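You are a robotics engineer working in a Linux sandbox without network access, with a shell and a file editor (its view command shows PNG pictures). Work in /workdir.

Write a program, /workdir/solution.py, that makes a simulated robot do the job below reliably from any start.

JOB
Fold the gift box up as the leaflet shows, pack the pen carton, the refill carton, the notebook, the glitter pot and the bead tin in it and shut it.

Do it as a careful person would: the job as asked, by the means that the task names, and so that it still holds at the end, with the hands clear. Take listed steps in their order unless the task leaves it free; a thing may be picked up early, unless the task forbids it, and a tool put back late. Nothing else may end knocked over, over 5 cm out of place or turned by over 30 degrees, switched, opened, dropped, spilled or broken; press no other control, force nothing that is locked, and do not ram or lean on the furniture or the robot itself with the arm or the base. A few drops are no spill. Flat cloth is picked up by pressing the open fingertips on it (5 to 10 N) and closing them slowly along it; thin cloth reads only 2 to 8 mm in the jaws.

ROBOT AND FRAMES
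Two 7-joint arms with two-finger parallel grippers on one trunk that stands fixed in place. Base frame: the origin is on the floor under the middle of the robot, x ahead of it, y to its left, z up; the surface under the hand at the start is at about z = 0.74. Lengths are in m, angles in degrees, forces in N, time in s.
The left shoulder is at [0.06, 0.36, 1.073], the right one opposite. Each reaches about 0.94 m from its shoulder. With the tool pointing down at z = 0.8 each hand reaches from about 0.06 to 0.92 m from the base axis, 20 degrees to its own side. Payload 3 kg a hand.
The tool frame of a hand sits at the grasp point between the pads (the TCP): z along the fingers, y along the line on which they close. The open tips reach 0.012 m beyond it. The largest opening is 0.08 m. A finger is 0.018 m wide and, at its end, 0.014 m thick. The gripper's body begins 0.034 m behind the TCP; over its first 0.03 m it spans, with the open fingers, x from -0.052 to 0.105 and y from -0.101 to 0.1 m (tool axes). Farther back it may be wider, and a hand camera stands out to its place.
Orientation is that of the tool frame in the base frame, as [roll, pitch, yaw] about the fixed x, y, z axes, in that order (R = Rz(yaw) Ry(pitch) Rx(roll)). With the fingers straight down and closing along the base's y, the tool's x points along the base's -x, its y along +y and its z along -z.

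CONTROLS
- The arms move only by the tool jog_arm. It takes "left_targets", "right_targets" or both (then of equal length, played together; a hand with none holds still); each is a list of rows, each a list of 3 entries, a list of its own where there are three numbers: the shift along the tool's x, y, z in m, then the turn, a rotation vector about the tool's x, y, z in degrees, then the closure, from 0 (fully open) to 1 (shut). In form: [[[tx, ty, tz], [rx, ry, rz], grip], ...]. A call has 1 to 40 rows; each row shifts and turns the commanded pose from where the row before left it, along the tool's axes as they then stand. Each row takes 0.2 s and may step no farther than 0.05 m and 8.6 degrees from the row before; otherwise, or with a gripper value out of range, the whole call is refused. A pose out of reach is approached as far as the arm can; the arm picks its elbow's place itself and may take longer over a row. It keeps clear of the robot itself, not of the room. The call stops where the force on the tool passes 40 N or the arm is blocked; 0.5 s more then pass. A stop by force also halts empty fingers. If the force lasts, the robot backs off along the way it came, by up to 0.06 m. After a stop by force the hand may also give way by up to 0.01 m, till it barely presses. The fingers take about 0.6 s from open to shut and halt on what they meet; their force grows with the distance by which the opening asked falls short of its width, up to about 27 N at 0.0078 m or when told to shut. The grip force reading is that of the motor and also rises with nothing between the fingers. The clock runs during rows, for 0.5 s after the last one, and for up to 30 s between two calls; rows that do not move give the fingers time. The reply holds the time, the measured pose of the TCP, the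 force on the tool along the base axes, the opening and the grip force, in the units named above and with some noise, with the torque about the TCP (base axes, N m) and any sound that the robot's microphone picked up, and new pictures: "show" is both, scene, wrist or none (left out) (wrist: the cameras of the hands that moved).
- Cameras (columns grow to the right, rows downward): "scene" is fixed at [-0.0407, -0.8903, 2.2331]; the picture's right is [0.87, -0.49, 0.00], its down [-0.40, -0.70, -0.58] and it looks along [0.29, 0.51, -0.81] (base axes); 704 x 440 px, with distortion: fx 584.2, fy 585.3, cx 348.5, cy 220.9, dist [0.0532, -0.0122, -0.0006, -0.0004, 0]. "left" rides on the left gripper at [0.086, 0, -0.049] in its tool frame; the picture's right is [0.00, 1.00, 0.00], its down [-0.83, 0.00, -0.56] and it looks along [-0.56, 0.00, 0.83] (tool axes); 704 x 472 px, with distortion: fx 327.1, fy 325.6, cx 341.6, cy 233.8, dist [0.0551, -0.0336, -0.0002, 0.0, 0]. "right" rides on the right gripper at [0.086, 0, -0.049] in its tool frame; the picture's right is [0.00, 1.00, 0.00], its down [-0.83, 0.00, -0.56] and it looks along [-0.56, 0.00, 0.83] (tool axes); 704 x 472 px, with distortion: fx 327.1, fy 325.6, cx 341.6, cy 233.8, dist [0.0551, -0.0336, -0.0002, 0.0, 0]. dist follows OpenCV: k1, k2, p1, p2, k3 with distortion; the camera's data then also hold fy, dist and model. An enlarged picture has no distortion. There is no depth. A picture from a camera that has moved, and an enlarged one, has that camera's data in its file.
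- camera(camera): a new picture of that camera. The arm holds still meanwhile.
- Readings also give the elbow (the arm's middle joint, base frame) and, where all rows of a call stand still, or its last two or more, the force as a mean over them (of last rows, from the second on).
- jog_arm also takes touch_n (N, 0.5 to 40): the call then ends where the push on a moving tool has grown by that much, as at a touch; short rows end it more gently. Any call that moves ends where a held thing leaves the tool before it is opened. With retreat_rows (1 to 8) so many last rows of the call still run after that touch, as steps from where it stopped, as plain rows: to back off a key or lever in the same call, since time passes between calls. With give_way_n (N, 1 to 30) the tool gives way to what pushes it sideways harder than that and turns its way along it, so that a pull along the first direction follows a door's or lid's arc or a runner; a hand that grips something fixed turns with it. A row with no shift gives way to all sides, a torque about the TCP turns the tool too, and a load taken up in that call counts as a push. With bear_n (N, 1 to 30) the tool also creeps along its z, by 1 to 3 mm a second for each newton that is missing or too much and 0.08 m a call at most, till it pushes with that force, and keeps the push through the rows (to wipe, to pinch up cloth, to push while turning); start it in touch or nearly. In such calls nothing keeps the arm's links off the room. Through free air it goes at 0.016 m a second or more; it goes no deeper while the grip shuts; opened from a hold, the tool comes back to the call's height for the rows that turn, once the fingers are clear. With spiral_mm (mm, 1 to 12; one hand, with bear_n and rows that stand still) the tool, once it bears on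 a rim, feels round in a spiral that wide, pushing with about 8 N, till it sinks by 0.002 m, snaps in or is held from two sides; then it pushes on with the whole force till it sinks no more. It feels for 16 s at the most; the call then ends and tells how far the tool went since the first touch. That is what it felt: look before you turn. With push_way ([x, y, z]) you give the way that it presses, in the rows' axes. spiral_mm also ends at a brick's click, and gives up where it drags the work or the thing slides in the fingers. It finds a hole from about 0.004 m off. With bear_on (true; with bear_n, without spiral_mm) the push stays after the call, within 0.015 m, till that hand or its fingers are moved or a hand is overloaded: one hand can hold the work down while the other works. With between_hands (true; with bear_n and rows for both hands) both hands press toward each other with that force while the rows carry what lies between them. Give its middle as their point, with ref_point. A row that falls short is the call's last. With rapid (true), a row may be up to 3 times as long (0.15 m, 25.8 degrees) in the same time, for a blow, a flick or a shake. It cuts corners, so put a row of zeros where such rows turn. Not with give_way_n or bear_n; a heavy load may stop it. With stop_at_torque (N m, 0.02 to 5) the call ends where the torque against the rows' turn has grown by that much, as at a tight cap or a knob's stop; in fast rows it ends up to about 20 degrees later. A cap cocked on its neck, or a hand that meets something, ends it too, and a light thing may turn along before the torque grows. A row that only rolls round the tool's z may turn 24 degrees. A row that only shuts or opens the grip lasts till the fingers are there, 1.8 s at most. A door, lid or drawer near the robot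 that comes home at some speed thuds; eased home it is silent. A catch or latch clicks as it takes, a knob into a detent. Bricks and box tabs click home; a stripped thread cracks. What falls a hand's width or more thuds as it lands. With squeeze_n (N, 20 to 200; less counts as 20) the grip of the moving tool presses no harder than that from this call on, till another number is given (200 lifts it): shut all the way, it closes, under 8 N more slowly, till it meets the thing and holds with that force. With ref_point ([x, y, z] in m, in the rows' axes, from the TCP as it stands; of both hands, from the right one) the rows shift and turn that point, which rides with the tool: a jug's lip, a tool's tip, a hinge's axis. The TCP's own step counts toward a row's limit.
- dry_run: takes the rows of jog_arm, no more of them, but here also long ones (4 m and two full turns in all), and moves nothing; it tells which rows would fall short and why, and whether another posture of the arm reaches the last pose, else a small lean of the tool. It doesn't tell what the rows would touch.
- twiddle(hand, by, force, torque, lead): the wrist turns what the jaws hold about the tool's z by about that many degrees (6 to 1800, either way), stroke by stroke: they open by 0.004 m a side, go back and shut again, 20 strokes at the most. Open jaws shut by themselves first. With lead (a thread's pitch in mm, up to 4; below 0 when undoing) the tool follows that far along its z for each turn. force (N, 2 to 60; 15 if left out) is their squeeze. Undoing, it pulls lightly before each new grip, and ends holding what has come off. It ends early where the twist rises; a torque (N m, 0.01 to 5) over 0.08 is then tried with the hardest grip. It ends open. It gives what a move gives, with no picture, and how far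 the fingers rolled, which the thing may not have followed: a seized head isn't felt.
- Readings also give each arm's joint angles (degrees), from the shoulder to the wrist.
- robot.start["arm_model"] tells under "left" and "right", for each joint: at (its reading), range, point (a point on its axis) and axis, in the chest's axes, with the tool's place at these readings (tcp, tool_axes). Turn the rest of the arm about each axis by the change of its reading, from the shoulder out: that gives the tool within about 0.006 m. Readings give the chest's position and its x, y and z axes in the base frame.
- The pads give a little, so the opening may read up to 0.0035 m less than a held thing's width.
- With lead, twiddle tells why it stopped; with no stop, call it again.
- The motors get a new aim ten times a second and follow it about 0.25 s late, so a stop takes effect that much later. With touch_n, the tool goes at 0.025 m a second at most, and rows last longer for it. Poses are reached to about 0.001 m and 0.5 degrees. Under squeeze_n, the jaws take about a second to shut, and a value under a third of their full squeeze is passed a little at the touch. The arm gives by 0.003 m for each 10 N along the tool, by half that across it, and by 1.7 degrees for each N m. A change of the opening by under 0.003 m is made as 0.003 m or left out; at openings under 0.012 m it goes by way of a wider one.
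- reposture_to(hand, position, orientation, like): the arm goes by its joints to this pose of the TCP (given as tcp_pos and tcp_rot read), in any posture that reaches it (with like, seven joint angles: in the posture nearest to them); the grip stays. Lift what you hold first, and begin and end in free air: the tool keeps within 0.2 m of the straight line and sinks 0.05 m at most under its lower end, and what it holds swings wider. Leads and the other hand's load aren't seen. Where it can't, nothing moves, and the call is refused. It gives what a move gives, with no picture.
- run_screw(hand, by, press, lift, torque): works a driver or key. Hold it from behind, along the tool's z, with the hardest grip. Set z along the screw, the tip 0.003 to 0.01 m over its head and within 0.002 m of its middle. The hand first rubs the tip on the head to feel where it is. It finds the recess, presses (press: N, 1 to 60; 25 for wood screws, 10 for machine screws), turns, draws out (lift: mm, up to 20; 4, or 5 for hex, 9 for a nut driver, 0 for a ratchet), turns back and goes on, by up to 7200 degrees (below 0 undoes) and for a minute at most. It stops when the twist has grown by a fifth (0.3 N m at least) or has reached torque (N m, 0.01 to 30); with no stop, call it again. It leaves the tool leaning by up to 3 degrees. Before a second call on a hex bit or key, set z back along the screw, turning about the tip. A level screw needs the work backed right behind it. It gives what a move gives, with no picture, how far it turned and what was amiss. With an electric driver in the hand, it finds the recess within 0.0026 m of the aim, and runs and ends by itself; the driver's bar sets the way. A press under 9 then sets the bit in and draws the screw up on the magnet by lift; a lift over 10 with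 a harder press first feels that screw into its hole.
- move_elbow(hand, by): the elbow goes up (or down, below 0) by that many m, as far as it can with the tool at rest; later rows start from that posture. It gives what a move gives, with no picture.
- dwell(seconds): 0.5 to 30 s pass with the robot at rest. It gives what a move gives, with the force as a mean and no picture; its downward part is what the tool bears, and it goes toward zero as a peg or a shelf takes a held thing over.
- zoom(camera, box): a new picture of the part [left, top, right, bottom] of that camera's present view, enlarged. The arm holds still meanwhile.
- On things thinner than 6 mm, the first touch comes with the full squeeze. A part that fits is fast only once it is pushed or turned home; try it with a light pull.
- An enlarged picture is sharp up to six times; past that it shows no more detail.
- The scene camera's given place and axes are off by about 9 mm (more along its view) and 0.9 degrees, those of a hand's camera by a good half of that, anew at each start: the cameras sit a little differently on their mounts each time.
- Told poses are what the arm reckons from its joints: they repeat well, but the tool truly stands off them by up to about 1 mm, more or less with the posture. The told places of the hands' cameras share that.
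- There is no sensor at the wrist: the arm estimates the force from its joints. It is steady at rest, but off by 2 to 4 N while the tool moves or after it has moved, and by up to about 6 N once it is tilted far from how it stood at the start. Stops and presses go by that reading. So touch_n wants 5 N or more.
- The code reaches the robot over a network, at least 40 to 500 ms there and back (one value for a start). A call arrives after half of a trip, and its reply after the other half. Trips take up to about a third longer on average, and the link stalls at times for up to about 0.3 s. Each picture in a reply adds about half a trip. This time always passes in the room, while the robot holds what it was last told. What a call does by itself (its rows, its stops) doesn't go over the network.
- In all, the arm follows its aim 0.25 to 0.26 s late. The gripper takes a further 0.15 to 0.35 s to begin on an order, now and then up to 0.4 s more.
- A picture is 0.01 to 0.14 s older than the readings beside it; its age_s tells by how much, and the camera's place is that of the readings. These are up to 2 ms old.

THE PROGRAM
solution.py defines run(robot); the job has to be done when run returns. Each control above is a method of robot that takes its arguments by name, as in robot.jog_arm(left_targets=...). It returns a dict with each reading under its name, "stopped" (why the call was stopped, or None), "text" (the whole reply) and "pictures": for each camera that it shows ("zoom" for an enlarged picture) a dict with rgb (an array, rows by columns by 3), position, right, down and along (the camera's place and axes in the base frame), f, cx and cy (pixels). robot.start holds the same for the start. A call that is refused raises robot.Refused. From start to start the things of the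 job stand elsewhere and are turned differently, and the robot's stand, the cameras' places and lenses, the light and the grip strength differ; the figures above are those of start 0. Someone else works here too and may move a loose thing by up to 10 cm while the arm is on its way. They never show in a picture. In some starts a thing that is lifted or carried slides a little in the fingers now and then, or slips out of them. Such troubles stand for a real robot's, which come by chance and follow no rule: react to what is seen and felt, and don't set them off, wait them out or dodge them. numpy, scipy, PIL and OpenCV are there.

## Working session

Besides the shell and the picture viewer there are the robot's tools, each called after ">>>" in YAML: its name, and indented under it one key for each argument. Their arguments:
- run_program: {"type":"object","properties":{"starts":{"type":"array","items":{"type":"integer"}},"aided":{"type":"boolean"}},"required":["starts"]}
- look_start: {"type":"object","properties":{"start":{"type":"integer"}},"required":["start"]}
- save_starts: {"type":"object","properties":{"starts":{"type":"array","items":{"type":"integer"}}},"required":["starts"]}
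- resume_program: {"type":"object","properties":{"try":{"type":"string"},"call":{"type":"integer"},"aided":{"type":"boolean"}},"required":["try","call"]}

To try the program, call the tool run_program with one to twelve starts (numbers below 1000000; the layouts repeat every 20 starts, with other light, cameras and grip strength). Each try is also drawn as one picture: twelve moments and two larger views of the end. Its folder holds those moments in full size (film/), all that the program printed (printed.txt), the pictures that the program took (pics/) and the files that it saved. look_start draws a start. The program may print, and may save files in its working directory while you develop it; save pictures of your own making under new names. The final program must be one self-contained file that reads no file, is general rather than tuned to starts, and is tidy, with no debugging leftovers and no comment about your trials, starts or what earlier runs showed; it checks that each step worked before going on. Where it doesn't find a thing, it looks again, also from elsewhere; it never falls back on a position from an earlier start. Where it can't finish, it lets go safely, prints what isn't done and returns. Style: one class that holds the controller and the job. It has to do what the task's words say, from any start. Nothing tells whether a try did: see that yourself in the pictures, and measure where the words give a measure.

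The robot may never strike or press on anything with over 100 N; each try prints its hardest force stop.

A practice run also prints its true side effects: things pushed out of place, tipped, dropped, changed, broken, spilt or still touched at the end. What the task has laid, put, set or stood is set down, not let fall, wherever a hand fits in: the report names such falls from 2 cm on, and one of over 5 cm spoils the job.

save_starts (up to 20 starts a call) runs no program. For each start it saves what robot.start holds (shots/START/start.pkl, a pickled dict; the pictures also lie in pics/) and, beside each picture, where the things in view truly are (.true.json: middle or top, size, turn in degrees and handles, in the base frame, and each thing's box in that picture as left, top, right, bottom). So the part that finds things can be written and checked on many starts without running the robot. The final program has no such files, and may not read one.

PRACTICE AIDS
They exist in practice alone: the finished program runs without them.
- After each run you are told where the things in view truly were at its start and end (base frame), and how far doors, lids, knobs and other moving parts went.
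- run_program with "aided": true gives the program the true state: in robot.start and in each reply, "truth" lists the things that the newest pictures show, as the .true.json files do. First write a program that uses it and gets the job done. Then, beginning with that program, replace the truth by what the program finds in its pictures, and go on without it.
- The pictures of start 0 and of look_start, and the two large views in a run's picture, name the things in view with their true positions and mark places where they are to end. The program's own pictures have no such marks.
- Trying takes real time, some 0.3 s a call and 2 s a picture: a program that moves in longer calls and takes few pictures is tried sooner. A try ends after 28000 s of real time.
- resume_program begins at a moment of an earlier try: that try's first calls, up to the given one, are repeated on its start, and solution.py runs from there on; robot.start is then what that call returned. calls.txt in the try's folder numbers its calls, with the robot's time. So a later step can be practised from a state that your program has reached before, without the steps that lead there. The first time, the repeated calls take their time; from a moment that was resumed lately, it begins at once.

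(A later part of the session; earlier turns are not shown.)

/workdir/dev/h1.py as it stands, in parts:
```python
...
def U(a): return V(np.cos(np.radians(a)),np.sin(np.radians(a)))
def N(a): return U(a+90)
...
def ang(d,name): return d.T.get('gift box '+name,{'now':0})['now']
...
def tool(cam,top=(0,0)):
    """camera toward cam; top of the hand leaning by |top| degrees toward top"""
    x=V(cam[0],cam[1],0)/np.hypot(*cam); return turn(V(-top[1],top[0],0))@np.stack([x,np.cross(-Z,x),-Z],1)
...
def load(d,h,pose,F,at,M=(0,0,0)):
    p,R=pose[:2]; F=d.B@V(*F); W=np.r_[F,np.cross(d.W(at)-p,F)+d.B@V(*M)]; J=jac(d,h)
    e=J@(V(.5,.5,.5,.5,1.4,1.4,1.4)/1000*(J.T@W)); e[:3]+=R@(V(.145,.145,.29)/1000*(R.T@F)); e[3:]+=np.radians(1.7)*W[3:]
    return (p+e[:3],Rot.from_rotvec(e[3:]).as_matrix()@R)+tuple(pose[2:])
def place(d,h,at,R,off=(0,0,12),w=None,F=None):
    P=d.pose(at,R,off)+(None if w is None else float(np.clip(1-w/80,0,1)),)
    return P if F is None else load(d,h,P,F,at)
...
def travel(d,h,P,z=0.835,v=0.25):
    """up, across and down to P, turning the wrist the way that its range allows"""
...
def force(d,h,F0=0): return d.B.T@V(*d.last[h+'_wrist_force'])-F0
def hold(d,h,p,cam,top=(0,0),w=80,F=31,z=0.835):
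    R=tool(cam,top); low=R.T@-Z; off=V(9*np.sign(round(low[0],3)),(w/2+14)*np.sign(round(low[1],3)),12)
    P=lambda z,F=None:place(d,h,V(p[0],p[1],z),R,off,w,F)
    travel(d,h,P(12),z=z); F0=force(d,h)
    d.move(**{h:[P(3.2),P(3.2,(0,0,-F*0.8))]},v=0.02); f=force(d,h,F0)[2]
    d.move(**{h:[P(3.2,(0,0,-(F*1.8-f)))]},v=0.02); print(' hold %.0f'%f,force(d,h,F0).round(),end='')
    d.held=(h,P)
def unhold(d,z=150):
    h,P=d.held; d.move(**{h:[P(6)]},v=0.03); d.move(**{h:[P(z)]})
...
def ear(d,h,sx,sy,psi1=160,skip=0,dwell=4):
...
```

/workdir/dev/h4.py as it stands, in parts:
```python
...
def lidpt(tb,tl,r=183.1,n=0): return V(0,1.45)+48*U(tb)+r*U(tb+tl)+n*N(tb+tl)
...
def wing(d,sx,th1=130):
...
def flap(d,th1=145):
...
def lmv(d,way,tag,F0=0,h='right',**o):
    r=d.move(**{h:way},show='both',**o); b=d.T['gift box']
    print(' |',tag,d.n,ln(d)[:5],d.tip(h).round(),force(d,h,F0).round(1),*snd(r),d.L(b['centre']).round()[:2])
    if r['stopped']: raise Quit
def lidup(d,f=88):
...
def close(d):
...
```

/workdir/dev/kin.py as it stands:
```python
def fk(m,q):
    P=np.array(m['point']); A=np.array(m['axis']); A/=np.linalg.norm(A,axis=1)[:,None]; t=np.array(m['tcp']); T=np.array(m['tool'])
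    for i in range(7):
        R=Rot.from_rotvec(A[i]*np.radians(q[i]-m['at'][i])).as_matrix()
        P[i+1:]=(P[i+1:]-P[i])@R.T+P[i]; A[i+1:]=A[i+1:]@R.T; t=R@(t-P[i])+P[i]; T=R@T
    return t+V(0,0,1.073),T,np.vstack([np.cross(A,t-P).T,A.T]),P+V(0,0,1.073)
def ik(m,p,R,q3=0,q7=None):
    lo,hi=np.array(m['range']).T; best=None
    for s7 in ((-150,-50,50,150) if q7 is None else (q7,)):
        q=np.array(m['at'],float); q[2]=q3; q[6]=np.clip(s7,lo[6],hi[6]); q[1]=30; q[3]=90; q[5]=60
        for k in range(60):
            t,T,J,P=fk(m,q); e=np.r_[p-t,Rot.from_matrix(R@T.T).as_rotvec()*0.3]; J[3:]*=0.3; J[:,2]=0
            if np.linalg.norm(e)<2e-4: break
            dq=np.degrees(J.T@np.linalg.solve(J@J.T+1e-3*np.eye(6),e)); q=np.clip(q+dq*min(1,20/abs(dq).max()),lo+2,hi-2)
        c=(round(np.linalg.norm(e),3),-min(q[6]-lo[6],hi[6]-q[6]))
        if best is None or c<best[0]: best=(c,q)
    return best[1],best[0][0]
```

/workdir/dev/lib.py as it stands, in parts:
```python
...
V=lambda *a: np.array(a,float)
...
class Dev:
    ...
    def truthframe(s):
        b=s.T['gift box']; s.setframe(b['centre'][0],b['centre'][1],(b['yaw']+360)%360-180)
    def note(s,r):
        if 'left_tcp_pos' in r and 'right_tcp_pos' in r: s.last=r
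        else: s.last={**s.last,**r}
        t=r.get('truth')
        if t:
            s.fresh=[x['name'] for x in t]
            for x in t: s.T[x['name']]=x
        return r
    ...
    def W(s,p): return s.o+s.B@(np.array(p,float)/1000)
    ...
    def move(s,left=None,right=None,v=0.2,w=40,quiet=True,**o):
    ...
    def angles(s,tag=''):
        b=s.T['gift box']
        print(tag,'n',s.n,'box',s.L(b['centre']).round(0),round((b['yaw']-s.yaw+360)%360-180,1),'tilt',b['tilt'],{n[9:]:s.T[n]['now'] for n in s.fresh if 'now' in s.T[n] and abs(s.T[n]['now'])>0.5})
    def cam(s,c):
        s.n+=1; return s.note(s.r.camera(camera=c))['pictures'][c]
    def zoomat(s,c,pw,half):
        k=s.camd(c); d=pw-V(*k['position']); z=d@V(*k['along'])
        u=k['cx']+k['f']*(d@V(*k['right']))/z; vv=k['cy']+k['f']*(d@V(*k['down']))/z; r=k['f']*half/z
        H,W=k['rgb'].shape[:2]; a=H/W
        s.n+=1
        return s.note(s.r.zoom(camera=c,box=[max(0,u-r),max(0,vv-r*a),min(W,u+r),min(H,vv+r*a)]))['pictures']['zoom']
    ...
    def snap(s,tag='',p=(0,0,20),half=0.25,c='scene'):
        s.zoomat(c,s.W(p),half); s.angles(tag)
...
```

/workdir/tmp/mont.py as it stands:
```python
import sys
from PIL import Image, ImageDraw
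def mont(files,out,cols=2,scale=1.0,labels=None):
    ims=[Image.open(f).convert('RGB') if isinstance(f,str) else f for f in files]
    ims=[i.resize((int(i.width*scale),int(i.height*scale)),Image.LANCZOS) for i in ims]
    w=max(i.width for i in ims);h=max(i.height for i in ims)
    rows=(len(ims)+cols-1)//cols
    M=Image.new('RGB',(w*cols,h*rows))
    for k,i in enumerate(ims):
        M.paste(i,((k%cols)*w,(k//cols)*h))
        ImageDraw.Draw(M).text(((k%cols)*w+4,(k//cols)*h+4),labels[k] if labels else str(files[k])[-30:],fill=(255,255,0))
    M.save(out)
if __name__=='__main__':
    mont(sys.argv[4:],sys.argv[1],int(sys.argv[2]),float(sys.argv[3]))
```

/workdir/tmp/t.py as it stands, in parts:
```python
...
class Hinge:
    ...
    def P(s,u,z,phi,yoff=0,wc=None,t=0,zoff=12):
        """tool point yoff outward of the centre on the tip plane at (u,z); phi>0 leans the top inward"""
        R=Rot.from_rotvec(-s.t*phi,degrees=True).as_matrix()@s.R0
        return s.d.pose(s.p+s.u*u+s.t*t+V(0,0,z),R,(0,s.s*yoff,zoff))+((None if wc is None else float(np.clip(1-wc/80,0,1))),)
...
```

View /workdir/tmp/m.png

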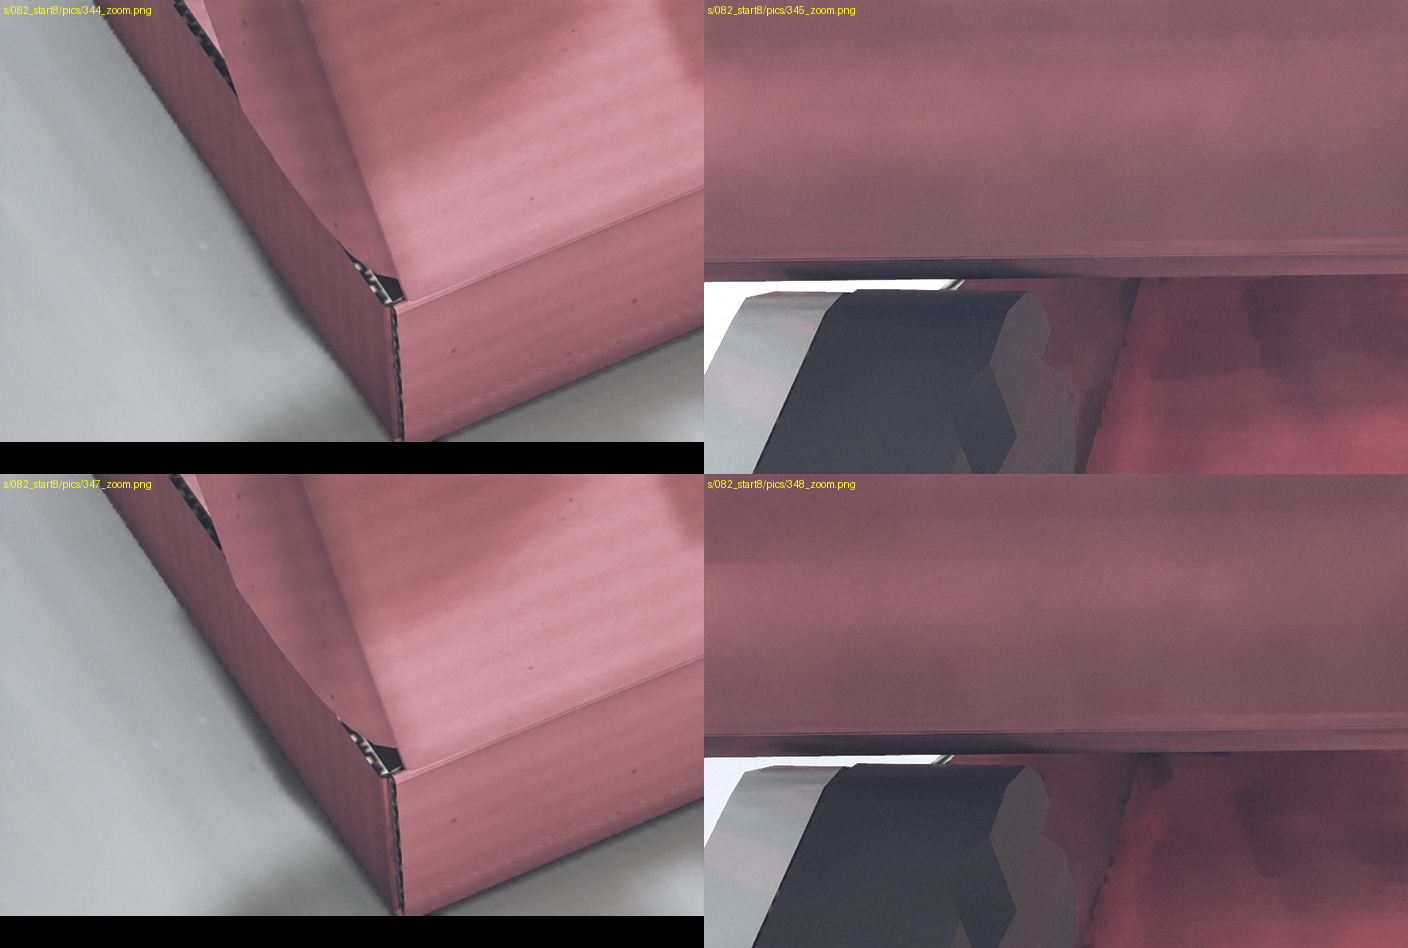

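```bash
cd /workdir; for r in 076 077 078 079; do echo == $r; sed -n '/^def main/,$p' runs/${r}_start8/solution.py; done; sed -n '170,186p' runs/078_start8/calls.txt | cut -c1-200; cat runs/078_start8/printed.txt
```

```text
== 076
def main(robot):
    d=Dev(robot,(0.524,-0.111,-18.2))
    d.move(right=[place(d,'right',(0,-74,70),tool((0,-1)))],v=0.05); rest(d,'right',190); d.cam('left'); d.truthframe()
    at=(0,30);dx,dy,dyaw=-10,60,14
    hold(d,'left',at,(0,1),F=12); p,R=d.cmd['left']; d.state()
    for k in np.arange(1,9)/8:
        Q=rz(dyaw*k); r=d.move(left=[(d.o+d.B@V(dx,dy,0)/1000*k+Q@(p-d.o),Q@R)],v=0.06,w=15,show='wrist'); d.state(); print(d.L(d.T['gift box']['centre']).round(),d.T['gift box']['yaw'],d.last['left_moment'])
        if r['stopped']: break
== 077
def main(robot):
    d=Dev(robot,(0.524,-0.111,-18.2))
    d.move(right=[place(d,'right',(0,-74,70),tool((0,-1)))],v=0.05); rest(d,'right',190); d.cam('left'); d.truthframe()
    for z,F,dy,dyaw,v in((12,0,30,8,0.06),(3.2,6,30,0,0.03),(3.2,6,-30,0,0.06),(3.2,11,30,0,0.06),(3.2,11,-30,0,0.06),(3.2,11,0,10,0.06),(3.2,11,40,0,0.1)):
        P=lambda z,F=0:place(d,'left',(0,0,z),tool((0,1)),w=80,F=(0,0,-F))
        travel(d,'left',P(14),z=0.76 if z<10 else 0.835); d.move(left=[P(z),P(z,F)],v=0.02); p,R=d.cmd['left']; Q=rz(dyaw)
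        r=d.move(left=[(d.o+d.B@V(0,dy,0)/1000+Q@(p-d.o),Q@R)],v=v,w=15,show='wrist'); print(z,F,dy,dyaw,v,d.tip('left').round(1),force(d,'left').round(),d.L(d.T['gift box']['centre']).round(),d.T['gift box']['yaw']); d.truthframe()
    for k in range(3):
        rest(d,'right',240); travel(d,'right',place(d,'right',(-41,-128,15),tool((0,-1),(0,-12)),w=50),z=0.815); print(d.tip('right').round(),force(d,'right').round())
== 078
def main(robot):
    d=Dev(robot,(0.524,-0.111,-18.2))
    d.move(right=[place(d,'right',(0,-74,70),tool((0,-1)))],v=0.05); rest(d,'right',190); d.cam('left'); d.truthframe()
    drag(d,-10,60,14); hold(d,'left',(0,50),(0,1),F=18)
    for sx in(-1,1): ear(d,'right',sx,-1,skip=7)
    travel(d,'right',place(d,'right',(40,-330,90),tool((0,-1))),v=0.12); unhold(d,70); print('n',d.n)
    wing(d,1); wing(d,-1); flap(d); unhold(d,70); d.snap('end',(0,-120,20),0.35)
== 079
def main(robot):
    d=Dev(robot,(0.531,-0.053,-4)); d.cam('left'); d.truthframe(); d.state(); print(d.last['right_joint angles'])
    mv=d.move
    def slow(right,**o):
        for q in d.path('right',right,o.get('v',.2),o.get('w',40)):
            r=mv(right=[q],v=1,w=90); print(d.L(q[0]).round(),d.L(d.meas('right')[0]).round(),force(d,'right').round(),np.round(d.last['right_joint angles']),d.last['time_s'])
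        raise Quit
    d.move=slow
    ear(d,'right',-1,-1,skip=7)
170 302.1 s jog_arm
171 304.4 s jog_arm
172 305.9 s jog_arm
173 307.8 s jog_arm
174 312.6 s dwell
175 315.6 s jog_arm
176 318.9 s jog_arm
177 320.2 s jog_arm
178 321.2 s jog_arm
179 321.6 s camera
180 324.1 s jog_arm
181 326.3 s jog_arm
182 327.8 s jog_arm
183 330.2 s jog_arm
184 331.7 s jog_arm
185 333.5 s jog_arm
186 336.0 s jog_arm
 dragged [ 0. -1.  0.] 0.0
 hold 14 [ 4. -0. 17.]  call 13 stopped in row 5 (right hand):  at 40 N 
right back ear [(86.1, 90.0, [-1.0, -9.0, 0.0]), (117.6, 90.0, [4.0, 2.0, -13.0])] -> 79.7
left back ear [(78.7, 88.8, [0.0, -0.0, -0.0]), (108.8, 88.8, [1.0, -1.0, -2.0])] -> 79.0
n 23
left lid wing hold 10 [ 1. -1. 31.] z0 0.8 z 0.9 u 0.3 f 8.2 rest 12.9 [ 1. -1.] [-20.  31.  22. 126.  12.  26. -93.]
 hold 11 [ 2.  0. 29.] top 132.2 [6.8 1.7] [0, 0] rest 77.2 [1. 0.] 0
right lid wing hold 10 [ 3. -1. 28.] z0 0.7 z 0.8 u 1.8 f 11.5 rest 9.8 [-2.  1.] [-63.  25.  53. 161. -36.   6. -66.]
 hold 7 [ 3. -1. 30.] top 130.3 [1.6 2.2] [0, 0] rest 75.7 [-1.  1.] 0
lid flap hold 11 [ 0. -1. 29.] z0 0.8 z 1.0 u -0.7 f 7.9 rest 13.2 [1. 1.] [ 10.  21. -18. 153. -38. -11.  43.]
 top 151.1 [ 2. -3.  2.] rest 87.5 n 84
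end n 88 box [0. 0. 2.] 0.0 tilt 0 {'lid flap': 87.5, 'left back ear': 78.9, 'left lid wing': 77.2, 'right back ear': 79.4, 'right lid wing': 75.7, 'left side': 88.8, 'right side': 89.8, 'wall top': 81.0}
```

```bash
cd /workdir; cat dev/h1.py dev/h2.py dev/h4.py - <<'EOF' | sh dev/mk.sh
def main(robot):
    d=Dev(robot,(0.533,-0.013,-5)); d.cam('left'); d.truthframe()
    wing(d,1,153); wing(d,-1,153); flap(d,112); unhold(d,70); print('n',d.n)
    hold(d,'left',(0,50),(0,1),F=18)
    for sx in(-1,1): ear(d,'right',sx,-1,skip=7)
    lidup(d,f=ang(d,'lid flap')); unhold(d,70); print('n',d.n); close(d)
EOF
```

```text
(no output)
```

>>> resume_program:
  try: "078_start8"
  call: 178
  aided: true

```text
start 8: the program ran to its end; ended at 568 s after 105 calls; force stops 1, the hardest at 40 N; side effects: gift box flap is still touched; picture: runs/083_start8/film.png
truly, at the start (base frame, m): gift box middle [0.529, -0.111, 0.741], turned 164.0 degrees; pen carton middle [0.477, 0.421, 0.768], turned -24.0 degrees; gift box inside top [0.529, -0.113, 0.743], turned 164.0 degrees; refill carton middle [0.446, 0.372, 0.766], turned -22.0 degrees; notebook middle [0.376, 0.3, 0.766], turned -18.0 degrees; glitter pot middle [0.472, 0.288, 0.767], turned -22.0 degrees; bead tin middle [0.443, 0.219, 0.767], turned -22.0 degrees; order board middle [0.437, 0.324, 0.749], turned -22.0 degrees; gift box front wall middle [0.563, 0.005, 0.741], turned to -0.0 degrees (shut 90.0, open 0.0); gift box wall top middle [0.571, 0.031, 0.741], turned to -0.0 degrees (shut 90.0, open 0.0); gift box inner wall middle [0.579, 0.057, 0.741], turned to 0.0 degrees (shut 90.0, open 0.0); gift box left front ear middle [0.675, -0.026, 0.741], turned to -0.0 degrees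 (shut 90.0, open 0.0); gift box right front ear middle [0.453, 0.039, 0.741], turned to -0.0 degrees (shut 90.0, open 0.0); gift box leaflet middle [0.829, -0.057, 0.873], turned -102.0 degrees; gift box left side middle [0.64, -0.144, 0.741], turned to 0.0 degrees (shut 90.0, open 0.0); gift box right side middle [0.418, -0.078, 0.741], turned to 0.0 degrees (shut 90.0, open 0.0)
truly, at the end (base frame, m): gift box middle [0.531, -0.024, 0.741], turned 176.0 degrees; gift box inside top [0.531, -0.025, 0.743], turned 176.0 degrees; refill carton middle [0.446, 0.372, 0.766], turned -22.0 degrees; notebook middle [0.376, 0.3, 0.766], turned -18.0 degrees; bead tin middle [0.443, 0.219, 0.767], turned -22.0 degrees; gift box lid flap middle [0.538, 0.06, 0.871], turned to -9.4 degrees (shut 90.0, open 0.0); gift box wall top middle [0.538, 0.07, 0.79], turned to 83.6 degrees (shut 90.0, open 0.0); gift box front wall middle [0.539, 0.073, 0.766], turned to 89.4 degrees (shut 90.0, open 0.0); gift box inner wall middle [0.538, 0.066, 0.767], turned to 95.4 degrees (shut 90.0, open 0.0); gift box lid middle [0.53, -0.04, 0.825], turned to 72.2 degrees (shut 90.0, open 0.0); gift box left lid wing middle [0.617, -0.037, 0.809], turned to 91.1 degrees (shut 90.0, open 0.0); gift box right lid wing middle [0.444, -0.023, 0.809], turned to 91.9 degrees (shut 90.0, open 0.0); gift box left side middle [0.622, -0.031, 0.766], turned to 89.6 degrees (shut 90.0, open 0.0); gift box right side middle [0.44, -0.017, 0.766], turned to 89.7 degrees (shut 90.0, open 0.0); gift box back wall middle [0.523, -0.122, 0.766], turned to 84.8 degrees (shut 90.0, open 0.0); gift box left back ear middle [0.588, -0.122, 0.766], turned to 89.4 degrees (shut 90.0, open 0.0)
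truly, parts that move: gift box front wall turns from 90 (shut) to 0 (open) degrees: -0 at the start, -0 to 89.7 on the way, 89.4 at the end; gift box wall top turns from 90 (shut) to 0 (open) degrees: -0 at the start, -0 to 83.6 on the way, 83.6 at the end; gift box inner wall turns from 90 (shut) to 0 (open) degrees: 0 at the start, 0 to 98 on the way, 95.4 at the end; gift box left front ear turns from 90 (shut) to 0 (open) degrees: -0 at the start, -0 to 89.6 on the way, 89.6 at the end; gift box right front ear turns from 90 (shut) to 0 (open) degrees: -0 at the start, -0 to 89.6 on the way, 89.6 at the end; gift box left side turns from 90 (shut) to 0 (open) degrees: 0 at the start, 0 to 89.6 on the way, 89.6 at the end; gift box right side turns from 90 (shut) to 0 (open) degrees: 0 at the start, 0 to 90 on the way, 89.7 at the end; gift box back wall turns from 90 (shut) to 0 (open) degrees: 0 at the start, -0.2 to 90.8 on the way, 84.8 at the end
left lid wing hold 24 [-1.  0. 32.] z0 0.8 z 0.7 u 0.0 f 7.3 rest 15.2 [1. 0.] [-20.  30.  22. 127.  12.  25. -93.]
 hold 25 [ 2. -2. 30.] top 155.1 [4.2 3. ] [0, 0] rest 91.3 [0. 0.] 0
right lid wing hold 25 [ 0. -2. 32.] z0 0.7 z 0.7 u 0.1 f 9.5 rest 14.0 [-2.  1.] [-63.  26.  52. 161. -38.   6. -65.]
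 hold 25 [ 1. -2. 30.] top 156.8 [4.8 2.9] [0, 0] rest 92.1 [-1. -0.] 0
lid flap hold 25 [ 4. -2. 28.] z0 1.0 z 0.9 u -0.3 f 8.6 rest 12.6 [0. 0.] [  7.  21. -15. 152. -38. -10.  41.]
 top 117.2 [ 1. -5. -0.] rest 67.2 n 62
n 64
 hold 14 [ 2.  1. 20.]right back ear [(95.2, 89.8, [-0.0, -2.0, -0.0]), (164.9, 89.8, [0.0, -1.0, -0.0])] -> 96.2
left back ear [(95.4, 88.8, [0.0, -0.0, -2.0]), (168.6, 88.7, [-0.0, 0.0, -1.0])] -> 98.5
 | lift 80 [28.1, 19.3, 68.1, 92.0, 91.2] [   0. -254.  177.] [-0.9 -2.1  2.6] [0. 0.]
 | free 82 [7.5, 5.0, 67.3, 92.0, 91.2] [   1. -323.  126.] [-0.4  0.3  0. ] [0. 0.]
 | up 84 [87.4, 20.4, 67.1, 92.0, 91.2] [  2. -57. 200.] [ 0.7 -0.4 -0.9] [0. 0.]
 | back 86 [37.6, 7.6, None, 92.0, 91.2] [   1. -284.  116.] [ 0.   1.1 -1.6] [0. 0.]
n 88
[ 1.  0. 12.] [-0.5 91.1 56. ]
 | 32 91 [90.8, 31.1, 67.1, 91.9, 91.2] [  3. -18. 185.] [1.1 0.2 1.8] [-0.  1.]
 | 48 92 [90.8, 47.8, 67.1, 91.9, 91.2] [  2.  18. 157.] [0.6 0.1 2.5] [0. 0.]
 | 60 93 [90.4, 59.0, 53.8, 91.9, 91.2] [  4.  34. 132.] [ -1.5 -12.7   9.6] [ 1. -1.]
 | 72 94 [90.7, 71.8, None, 91.9, 91.2] [  3.  50. 101.] [ 0.2 -4.5  6.4] [ 0. -5.]
 | 80 95 [90.7, 80.1, 1.6, 91.9, 91.2] [ 3. 56. 79.] [-0.8 -5.7  8. ] [  1. -18.]
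 | 89 97 [90.8, 87.8, 9.7, 91.9, 91.2] [ 2. 60. 56.] [-2.4 -2.5 10.5] [  1. -16.]
 | 91 98 [88.9, 91.8, -53.3, 91.9, 91.2] [ 3. 59. 49.] [-1.2 -5.4 17. ] [  1. -15.]
 | off 100 [87.0, 88.8, -11.1, 91.9, 91.1] [ 2. 60. 65.] [-1.   1.7  2.2] [  1. -14.]
 | off 101 [84.8, 72.3, -9.6, 91.9, 91.1] [  2.  60. 130.] [-0.3  0.2  0.4] [-0. -9.]
end n 105 box [-0. -9.  1.] 0.0 tilt 0 {'lid flap': -9.4, 'wall top': 83.6, 'front wall': 89.4, 'inner wall': 95.4, 'lid': 72.2, 'left lid wing': 91.1, 'right lid wing': 91.9, 'left side': 89.6, 'right side': 89.7, 'back wall': 84.8, 'left back ear': 89.4}
```

```bash
cd /workdir; cat > dev/h5.py <<'EOF'
def lidA(d,tb,tl,r,p,F=0,up=0):
    """right hand, jaws across the hinge, leaning back by p: its front finger on the lid"""
    th=tb+tl; R=tool((-1,0),(0,-p)); s=np.sign(R[1,1]); q=lidpt(tb,tl,r,-1.45-up); off=V(0,s*(54 if th+p<180 else 40),12)
    if th+p-14<90: q=lidpt(tb,tl,184,-1); off=V(0,s*(54+(183-r)*0.25),12-(183-r))
    n=N(th); return place(d,'right',V(0,-96.5-q[0],q[1]),R,off,80,F*V(0,-n[0],n[1]))
def straddle(d,tl,F=0,up=0,gap=0.3):
    e=np.radians(90-tl); rr=np.arange(40,100,.1); dy=1.45+gap+rr*np.cos(e)-1.45*np.sin(e); dz=49.45+1.45*np.cos(e)+rr*np.sin(e)-38
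    i=np.argmin(abs(np.hypot(dy,dz)-80)); return lidA(d,90,tl,rr[i],np.degrees(np.arctan2(dz[i],dy[i])),F,up)
def tuck(d,tl,tf,r,F=0,out=0):
    t=90+tl+tf; q=lidpt(90,tl)+r*U(t)-(1.45+out)*N(t); n=N(t)
    return place(d,'left',V(0,-96.5-q[0],q[1]),tool((0,1),(0,40)),(-9,0,12),50,F*V(0,-n[0],n[1]))
def close2(d,f0):
    R=tool((0,1),(0,40)); P=lambda z,F=None,y=97:place(d,'left',V(0,y,z),R,(9,0,12),50,F)
    travel(d,'left',P(60),z=0.86); G0=force(d,'left'); d.move(left=[P(51),P(51,(0,0,-14))],v=0.02)
    tb,tl=ang(d,'back wall'),ang(d,'lid'); S=lidA(d,tb,tl,171,20); travel(d,'right',(S[0]+d.B@V(0,-.02,0),)+S[1:],z=0.95); F0=force(d,'right')
    lmv(d,[lidA(d,t,np.interp(t,[tb,tb+15],[tl,20]),171,np.interp(t,[tb,60],[20,35])) for t in np.arange(tb,88,4)]+[lidA(d,90,t,171,35) for t in(24,28)],28,F0,v=0.1)
    lmv(d,[lidA(d,90,t,np.interp(t,[28,50],[171,90]),35,F=1) for t in np.arange(30,51,4)],50,F0,v=0.08)
    d.move(left=[P(52),P(58,y=105),P(85,y=160)],v=0.06)
    lmv(d,[lidA(d,90,54,82,34,F=2)]+[straddle(d,t,2,gap=g) for t,g in((58,8),(62,6),(66,4),(70,2),(73,.3))],73,F0,v=0.04)
    G0=force(d,'left'); d.move(left=[tuck(d,73,f0,30,out=10)],v=0.08)
    lmv(d,[tuck(d,73,t,30,min((t-f0)/5,3)) for t in np.linspace(f0,101,7)],'tuck',G0,h='left',v=0.02); print(force(d,'right',F0).round(1))
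    d.move(left=[tuck(d,t,101,30-(t-73)*2.2,3) for t in(75,77,79,81)],right=[straddle(d,t,3) for t in(75,77,79,81)],v=0.02,show='both'); d.angles(); print(force(d,'left',G0).round(1),force(d,'right',F0).round(1))
    lmv(d,[tuck(d,81,101,12,out=8),P(85,y=160)],'away',G0,h='left',v=0.05)
    for t in(84,87,90,92): lmv(d,[straddle(d,t,5)],t,F0,v=0.02)
    d.note(d.r.dwell(seconds=4)); d.n+=1
    lmv(d,[straddle(d,90,up=6,gap=6)],'off',F0,v=0.03); p,R=d.cmd['right']; lmv(d,[(p+V(0,0,.08),R)],'off',F0); d.note(d.r.dwell(seconds=10)); d.n+=1; d.zoomat('left',d.W((0,80,50)),0.12); d.snap('end',(0,0,30),0.2)
EOF
cat dev/h1.py dev/h2.py dev/h4.py dev/h5.py - <<'EOF' | sh dev/mk.sh
def main(robot):
    d=Dev(robot,(0.533,-0.013,-5)); d.cam('left'); d.truthframe(); d.cam('scene'); d.cam('right')
    close2(d,67)
EOF
```

```text
(no output)
```

>>> resume_program:
  try: "083_start8"
  call: 266
  aided: true

```text
start 8: the program ran to its end; ended at 579 s after 25 calls; force stops 0; side effects: none; picture: runs/084_start8/film.png
truly, at the start (base frame, m): gift box middle [0.529, -0.111, 0.741], turned 164.0 degrees; pen carton middle [0.477, 0.421, 0.768], turned -24.0 degrees; gift box inside top [0.529, -0.113, 0.743], turned 164.0 degrees; refill carton middle [0.446, 0.372, 0.766], turned -22.0 degrees; notebook middle [0.376, 0.3, 0.766], turned -18.0 degrees; glitter pot middle [0.472, 0.288, 0.767], turned -22.0 degrees; bead tin middle [0.443, 0.219, 0.767], turned -22.0 degrees; order board middle [0.437, 0.324, 0.749], turned -22.0 degrees; gift box front wall middle [0.563, 0.005, 0.741], turned to -0.0 degrees (shut 90.0, open 0.0); gift box wall top middle [0.571, 0.031, 0.741], turned to -0.0 degrees (shut 90.0, open 0.0); gift box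 inner wall middle [0.579, 0.057, 0.741], turned to 0.0 degrees (shut 90.0, open 0.0); gift box left front ear middle [0.675, -0.026, 0.741], turned to -0.0 degrees (shut 90.0, open 0.0); gift box right front ear middle [0.453, 0.039, 0.741], turned to -0.0 degrees (shut 90.0, open 0.0); gift box leaflet middle [0.829, -0.057, 0.873], turned -102.0 degrees; gift box left side middle [0.64, -0.144, 0.741], turned to 0.0 degrees (shut 90.0, open 0.0); gift box right side middle [0.418, -0.078, 0.741], turned to 0.0 degrees (shut 90.0, open 0.0)
truly, at the end (base frame, m): gift box middle [0.53, -0.011, 0.741], turned 176.0 degrees; pen carton middle [0.477, 0.421, 0.768], turned -24.0 degrees; gift box inside top [0.53, -0.013, 0.743], turned 176.0 degrees; refill carton middle [0.446, 0.372, 0.766], turned -22.0 degrees; notebook middle [0.376, 0.3, 0.766], turned -18.0 degrees; glitter pot middle [0.472, 0.288, 0.767], turned -22.0 degrees; bead tin middle [0.443, 0.219, 0.767], turned -22.0 degrees; gift box wall top middle [0.537, 0.082, 0.79], turned to 81.1 degrees (shut 90.0, open 0.0); gift box front wall middle [0.537, 0.085, 0.766], turned to 89.5 degrees (shut 90.0, open 0.0); gift box inner wall middle [0.537, 0.078, 0.767], turned to 97.9 degrees (shut 90.0, open 0.0); gift box lid flap middle [0.536, 0.074, 0.763], turned to 85.3 degrees (shut 90.0, open 0.0); gift box lid middle [0.53, -0.018, 0.786], turned to 94.5 degrees (shut 90.0, open 0.0); gift box right front ear middle [0.475, 0.086, 0.766], turned to 89.6 degrees (shut 90.0, open 0.0); gift box back wall middle [0.523, -0.109, 0.766], turned to 87.6 degrees (shut 90.0, open 0.0); gift box right back ear middle [0.459, -0.1, 0.766], turned to 90.2 degrees (shut 90.0, open 0.0); gift box left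 lid wing middle [0.616, -0.022, 0.767], turned to 91.2 degrees (shut 90.0, open 0.0)
truly, parts that move: gift box front wall turns from 90 (shut) to 0 (open) degrees: -0 at the start, -0 to 89.8 on the way, 89.5 at the end; gift box wall top turns from 90 (shut) to 0 (open) degrees: -0 at the start, -0 to 81.1 on the way, 81.1 at the end; gift box inner wall turns from 90 (shut) to 0 (open) degrees: 0 at the start, 0 to 98 on the way, 97.9 at the end; gift box left front ear turns from 90 (shut) to 0 (open) degrees: -0 at the start, -0 to -0 on the way, -0 at the end; gift box right front ear turns from 90 (shut) to 0 (open) degrees: -0 at the start, -0 to 89.6 on the way, 89.6 at the end; gift box left side turns from 90 (shut) to 0 (open) degrees: 0 at the start, 0 to 89.6 on the way, 89.6 at the end; gift box right side turns from 90 (shut) to 0 (open) degrees: 0 at the start, 0 to 90 on the way, 89.7 at the end; gift box lid flap turns from 90 (shut) to 0 (open) degrees: 0 at the start, 0 to 117.8 on the way, 85.3 at the end
 | 28 7 [90.8, 27.4, 67.1, 91.9, None] [  0. -62. 170.] [ 1.4 -2.3 -1.3] [ 0. -1.]
 | 50 8 [90.7, 50.1, None, None, None] [ -0. -72.  77.] [ 1.4 -0.9 -0.2] [-1. -1.]
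 | 73 10 [90.7, 71.2, None, 91.9, None] [ -0. -62.  54.] [ 0.9 -0.2 -0.4] [-1. 10.]
 | tuck 12 [89.9, 74.6, 101.6, 91.9, 91.2] [-1. 89. 68.] [-0.1  2.3  1.7] [-1. -1.]
[ 0.7 -2.4 -1. ]
 n 13 box [-1. -0.  1.] 0.0 tilt 0 {'wall top': 81.1, 'lid flap': 92.4, 'front wall': 89.5, 'back wall': 88.1, 'lid': 84.7, 'left lid wing': 91.2, 'right lid wing': 91.9, 'right side': 89.7}
[-1.1  6.3  1.9] [ 0.6 -4.7  1. ]
 | away 14 [87.1, 85.8, 90.9, 91.9, 91.2] [ -0. 154.  90.] [ 0.6 -0.5  0.3] [-1.  3.]
 | 84 15 [87.2, 89.2, 89.4, 91.9, 91.2] [ -1. -59.  46.] [-0.2 -1.1 -0.1] [-2.  3.]
 | 87 16 [87.4, 92.3, 87.3, 91.9, 91.2] [ -1. -59.  44.] [ 1.1 -1.   1. ] [-2.  3.]
 | 90 17 [88.2, 93.8, 86.1, 91.9, 91.2] [ -1. -59.  42.] [-0.6 -1.4  1.8] [-2.  3.]
 | 92 18 [89.0, 93.1, 87.0, 91.9, 91.2] [ -0. -58.  43.] [-2.7 -1.8  7. ] [-2.  3.]
 | off 20 [87.6, 94.5, 85.3, 91.9, 91.2] [ -0. -64.  50.] [ 0.  -0.3 -0.9] [-2.  3.]
 | off 21 [87.6, 94.5, 85.3, 91.9, 91.2] [ -0. -64. 129.] [ 0.5  0.5 -0.6] [-2.  3.]
end n 25 box [-2.  3.  1.] 0.0 tilt 0 {'wall top': 81.1, 'front wall': 89.5, 'inner wall': 97.9, 'lid flap': 85.3, 'lid': 94.5, 'right front ear': 89.6, 'back wall': 87.6, 'right back ear': 90.2, 'left lid wing': 91.2}
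```

View /workdir/runs/084_start8/film.png

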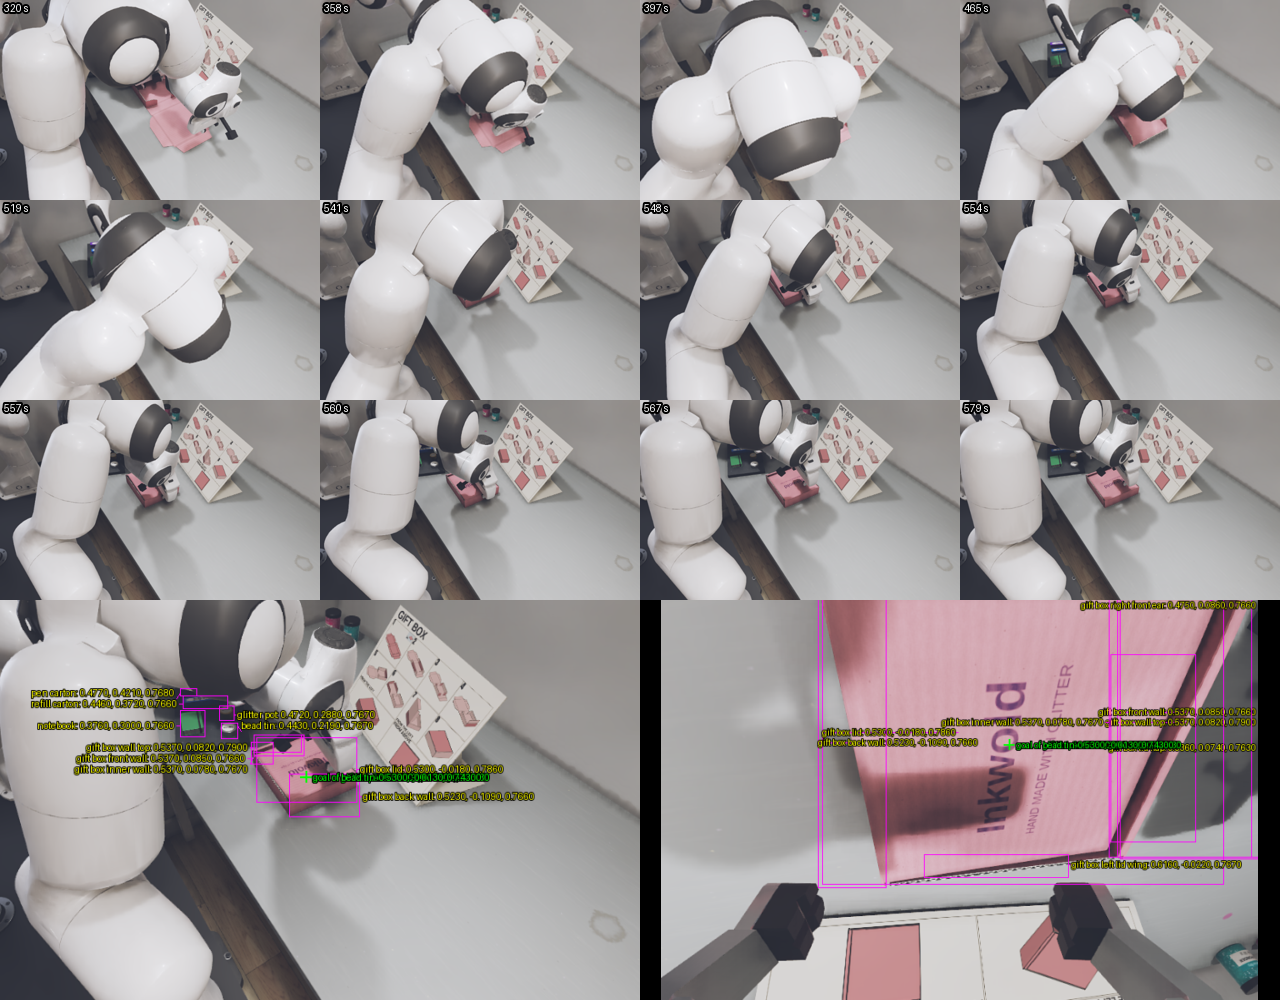

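```bash
cd /workdir; ls runs/084_start8/pics | tail -6; cat runs/084_start8/calls.txt | tail -26 | tr '\n' ';'
```

```text
348_zoom.json
348_zoom.png
349_scene.json
349_scene.png
350_zoom.json
350_zoom.png
266 525.8 s jog_arm;267 526.0 s camera;268 526.3 s camera;269 526.5 s camera;270 529.8 s jog_arm;271 531.5 s jog_arm;272 536.1 s jog_arm;273 540.8 s jog_arm;274 543.8 s jog_arm;275 546.1 s jog_arm;276 548.2 s jog_arm;277 549.6 s jog_arm;278 552.0 s jog_arm;279 553.6 s jog_arm;280 556.1 s jog_arm;281 557.3 s jog_arm;282 558.3 s jog_arm;283 559.2 s jog_arm;284 560.2 s jog_arm;285 565.0 s dwell;286 566.1 s jog_arm;287 567.3 s jog_arm;288 578.1 s dwell;289 578.2 s zoom;290 578.4 s camera;291 578.6 s zoom;
```

```bash
cd /workdir; cat tmp/lay.py | head -40; python - <<'EOF'
import json,numpy as np,pickle
for s in range(20):
    T={}
    for c in('scene','left','right'):
        for t in json.load(open(f'shots/{s}/pics/000_{c}.true.json'))['things']: T[t['name']]=t
    b=T['gift box']; y=(b['yaw']+360)%360-180; l=T.get('gift box leaflet'); o=T.get('order board')
    st=pickle.load(open(f'shots/{s}/start.pkl','rb'))
    print(s,'box',np.round(b['centre'],3),y,'leaf',l and (np.round(l['centre'][:2],3),l['yaw']+90),'board',o and (np.round(o['centre'][:2],3),o['yaw']),'L',np.round(st['left_tcp_pos'],2),'R',np.round(st['right_tcp_pos'],2))
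print(l,o,b,T['pen carton'],sep='\n'); print(st.keys())
EOF
python tmp/mont.py tmp/m.png 4 0.56 shots/{0..19}/pics/000_scene.png
```

```text
exec(open('dev/lib.py').read()); exec(open('dev/kin.py').read())
st=pickle.load(open('shots/0/start.pkl','rb')); M=st['arm_model']
print({k:(v if k!='point' and k!='axis' else '') for k,v in M['left'].items()}); print(M['right']['range'])
for s in range(20):
    T={x['name']:x for c in('scene','left','right') for x in json.load(open(f'shots/{s}/pics/000_{c}.true.json'))['things']}
    b=T['gift box']; o=V(*b['centre'][:2]); yaw=(b['yaw']+360)%360-180; B=rz(yaw)[:2,:2]
    def corners(t): 
        R=rz(t['yaw'])[:2,:2]; return np.array([V(*t['centre'][:2])+R@V(a*t['size'][0]/2,c*t['size'][1]/2) for a in(-1,1) for c in(-1,1)])
    out=f"{s:2d} box {o.round(2)} yaw {yaw:4.0f} dL {np.linalg.norm(o-V(.06,.36)):.2f}"
    if 'order board' in T:
        C=(corners(T['order board'])-o)@B*1000; out+=f" board nearest {C[np.argsort(C[:,1])[:2]].round().astype(int).tolist()}"
    if 'gift box leaflet' in T:
        C=(corners(T['gift box leaflet'])-o)@B*1000; out+=f" leaf {C[np.argsort(C[:,0])[:2]].round().astype(int).tolist()}"
    print(out)
0 box [ 0.577 -0.106  0.741] -32.0 leaf (array([ 0.886, -0.069]), -5.0) board (array([0.518, 0.306]), -26.0) L [0.47 0.45 1.05] R [ 0.6  -0.    1.01]
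1 box [ 0.478 -0.153  0.741] 0.0 leaf (array([ 0.713, -0.212]), -3.0) board (array([0.432, 0.219]), -83.0) L [0.44 0.31 0.99] R [ 0.56 -0.15  1.07]
2 box [ 0.554 -0.027  0.741] -14.0 leaf None board (array([0.528, 0.325]), -60.0) L [0.43 0.39 0.99] R [ 0.48 -0.06  0.98]
3 box [ 0.533 -0.169  0.741] -6.0 leaf (array([ 0.845, -0.171]), -2.0) board (array([0.604, 0.227]), 101.0) L [0.49 0.28 1.02] R [ 0.62 -0.17  1.06]
4 box [ 0.477 -0.219  0.741] 20.0 leaf (array([ 0.813, -0.054]), -13.0) board (array([0.471, 0.152]), -61.0) L [0.54 0.23 1.01] R [ 0.62 -0.17  1.06]
5 box [ 0.57  -0.15   0.741] -14.0 leaf None board (array([0.559, 0.319]), 130.0) L [0.44 0.31 1.02] R [ 0.41 -0.03  1.08]
6 box [ 0.492 -0.172  0.741] 16.0 leaf None board (array([0.601, 0.26 ]), -158.0) L [0.54 0.33 0.97] R [ 0.53 -0.17  1.  ]
7 box [ 0.591 -0.209  0.741] -8.0 leaf None board (array([0.527, 0.268]), 140.0) L [0.51 0.26 0.98] R [ 0.48 -0.07  1.04]
8 box [ 0.529 -0.111  0.741] -16.0 leaf (array([ 0.829, -0.057]), -12.0) board (array([0.437, 0.324]), -22.0) L [0.41 0.38 1.01] R [0.58 0.01 1.06]
9 box [ 0.523 -0.038  0.741] 21.0 leaf None board (array([0.468, 0.334]), -92.0) L [0.43 0.51 0.99] R [0.56 0.02 1.  ]
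10 box [ 0.576 -0.201  0.741] -2.0 leaf (array([ 0.902, -0.201]), 0.0) board (array([0.587, 0.245]), -169.0) L [0.58 0.34 1.06] R [ 0.64 -0.16  1.  ]
11 box [ 0.559 -0.073  0.741] 11.0 leaf None board None L [0.43 0.42 1.07] R [ 0.55 -0.    1.05]
12 box [ 0.646 -0.117  0.741] -22.0 leaf None board None L [0.47 0.39 1.01] R [ 0.51 -0.11  1.  ]
13 box [ 0.584 -0.045  0.741] -32.0 leaf None board None L [0.42 0.46 1.04] R [ 0.48 -0.06  1.03]
14 box [ 0.666 -0.146  0.741] -9.0 leaf None board (array([0.71 , 0.249]), 90.0) L [0.47 0.24 1.01] R [ 0.59 -0.18  1.08]
15 box [ 0.41  -0.128  0.741] 12.0 leaf (array([ 0.697, -0.218]), 5.0) board (array([0.54 , 0.195]), 99.0) L [0.52 0.32 1.05] R [ 0.48 -0.08  1.08]
16 box [ 0.465 -0.149  0.741] -7.0 leaf None board (array([0.536, 0.233]), -88.0) L [0.54 0.27 1.05] R [ 0.51 -0.08  1.02]
17 box [ 0.554 -0.162  0.741] 17.0 leaf (array([ 0.862, -0.06 ]), 7.0) board (array([0.491, 0.283]), 162.0) L [0.46 0.41 1.06] R [ 0.54 -0.03  1.03]
18 box [ 0.6   -0.156  0.741] -17.0 leaf None board None L [0.47 0.26 1.07] R [ 0.52 -0.13  1.  ]
19 box [ 0.36  -0.163  0.741] 6.0 leaf (array([ 0.701, -0.288]), 6.0) board (array([0.539, 0.183]), 98.0) L [0.48 0.29 0.98] R [ 0.63 -0.24  1.02]
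{'name': 'gift box leaflet', 'centre': [0.701, -0.288, 0.873], 'size': [0.42, 0.193, 0.265], 'yaw': -84.0, 'tilt': 0, 'foot_top_z': [0.74, 1.005], 'box': [-31, 64, 700, 480]}
{'name': 'order board', 'centre': [0.539, 0.183, 0.749], 'size': [0.19, 0.28, 0.018], 'yaw': 98.0, 'tilt': 0, 'foot_top_z': [0.74, 0.758], 'box': [680, 88, 718, 184]}
{'name': 'gift box', 'centre': [0.36, -0.163, 0.741], 'size': [0.183, 0.193, 0.003], 'yaw': -174.0, 'tilt': 0, 'foot_top_z': [0.74, 0.743]}
{'name': 'pen carton', 'centre': [0.435, 0.168, 0.768], 'size': [0.148, 0.024, 0.02], 'yaw': 96.0, 'tilt': 0, 'foot_top_z': [0.758, 0.778]}
dict_keys(['stopped', 'text', 'time_s', 'left_tcp_pos', 'left_tcp_rot', 'left_wrist_force', 'left_moment', 'left_width', 'left_finger_force', 'left_joint angles', 'left_elbow', 'right_tcp_pos', 'right_tcp_rot', 'right_wrist_force', 'right_moment', 'right_width', 'right_finger_force', 'right_joint angles', 'right_elbow', 'chest position', 'chest axes', 'pictures', 'arm_model'])
```

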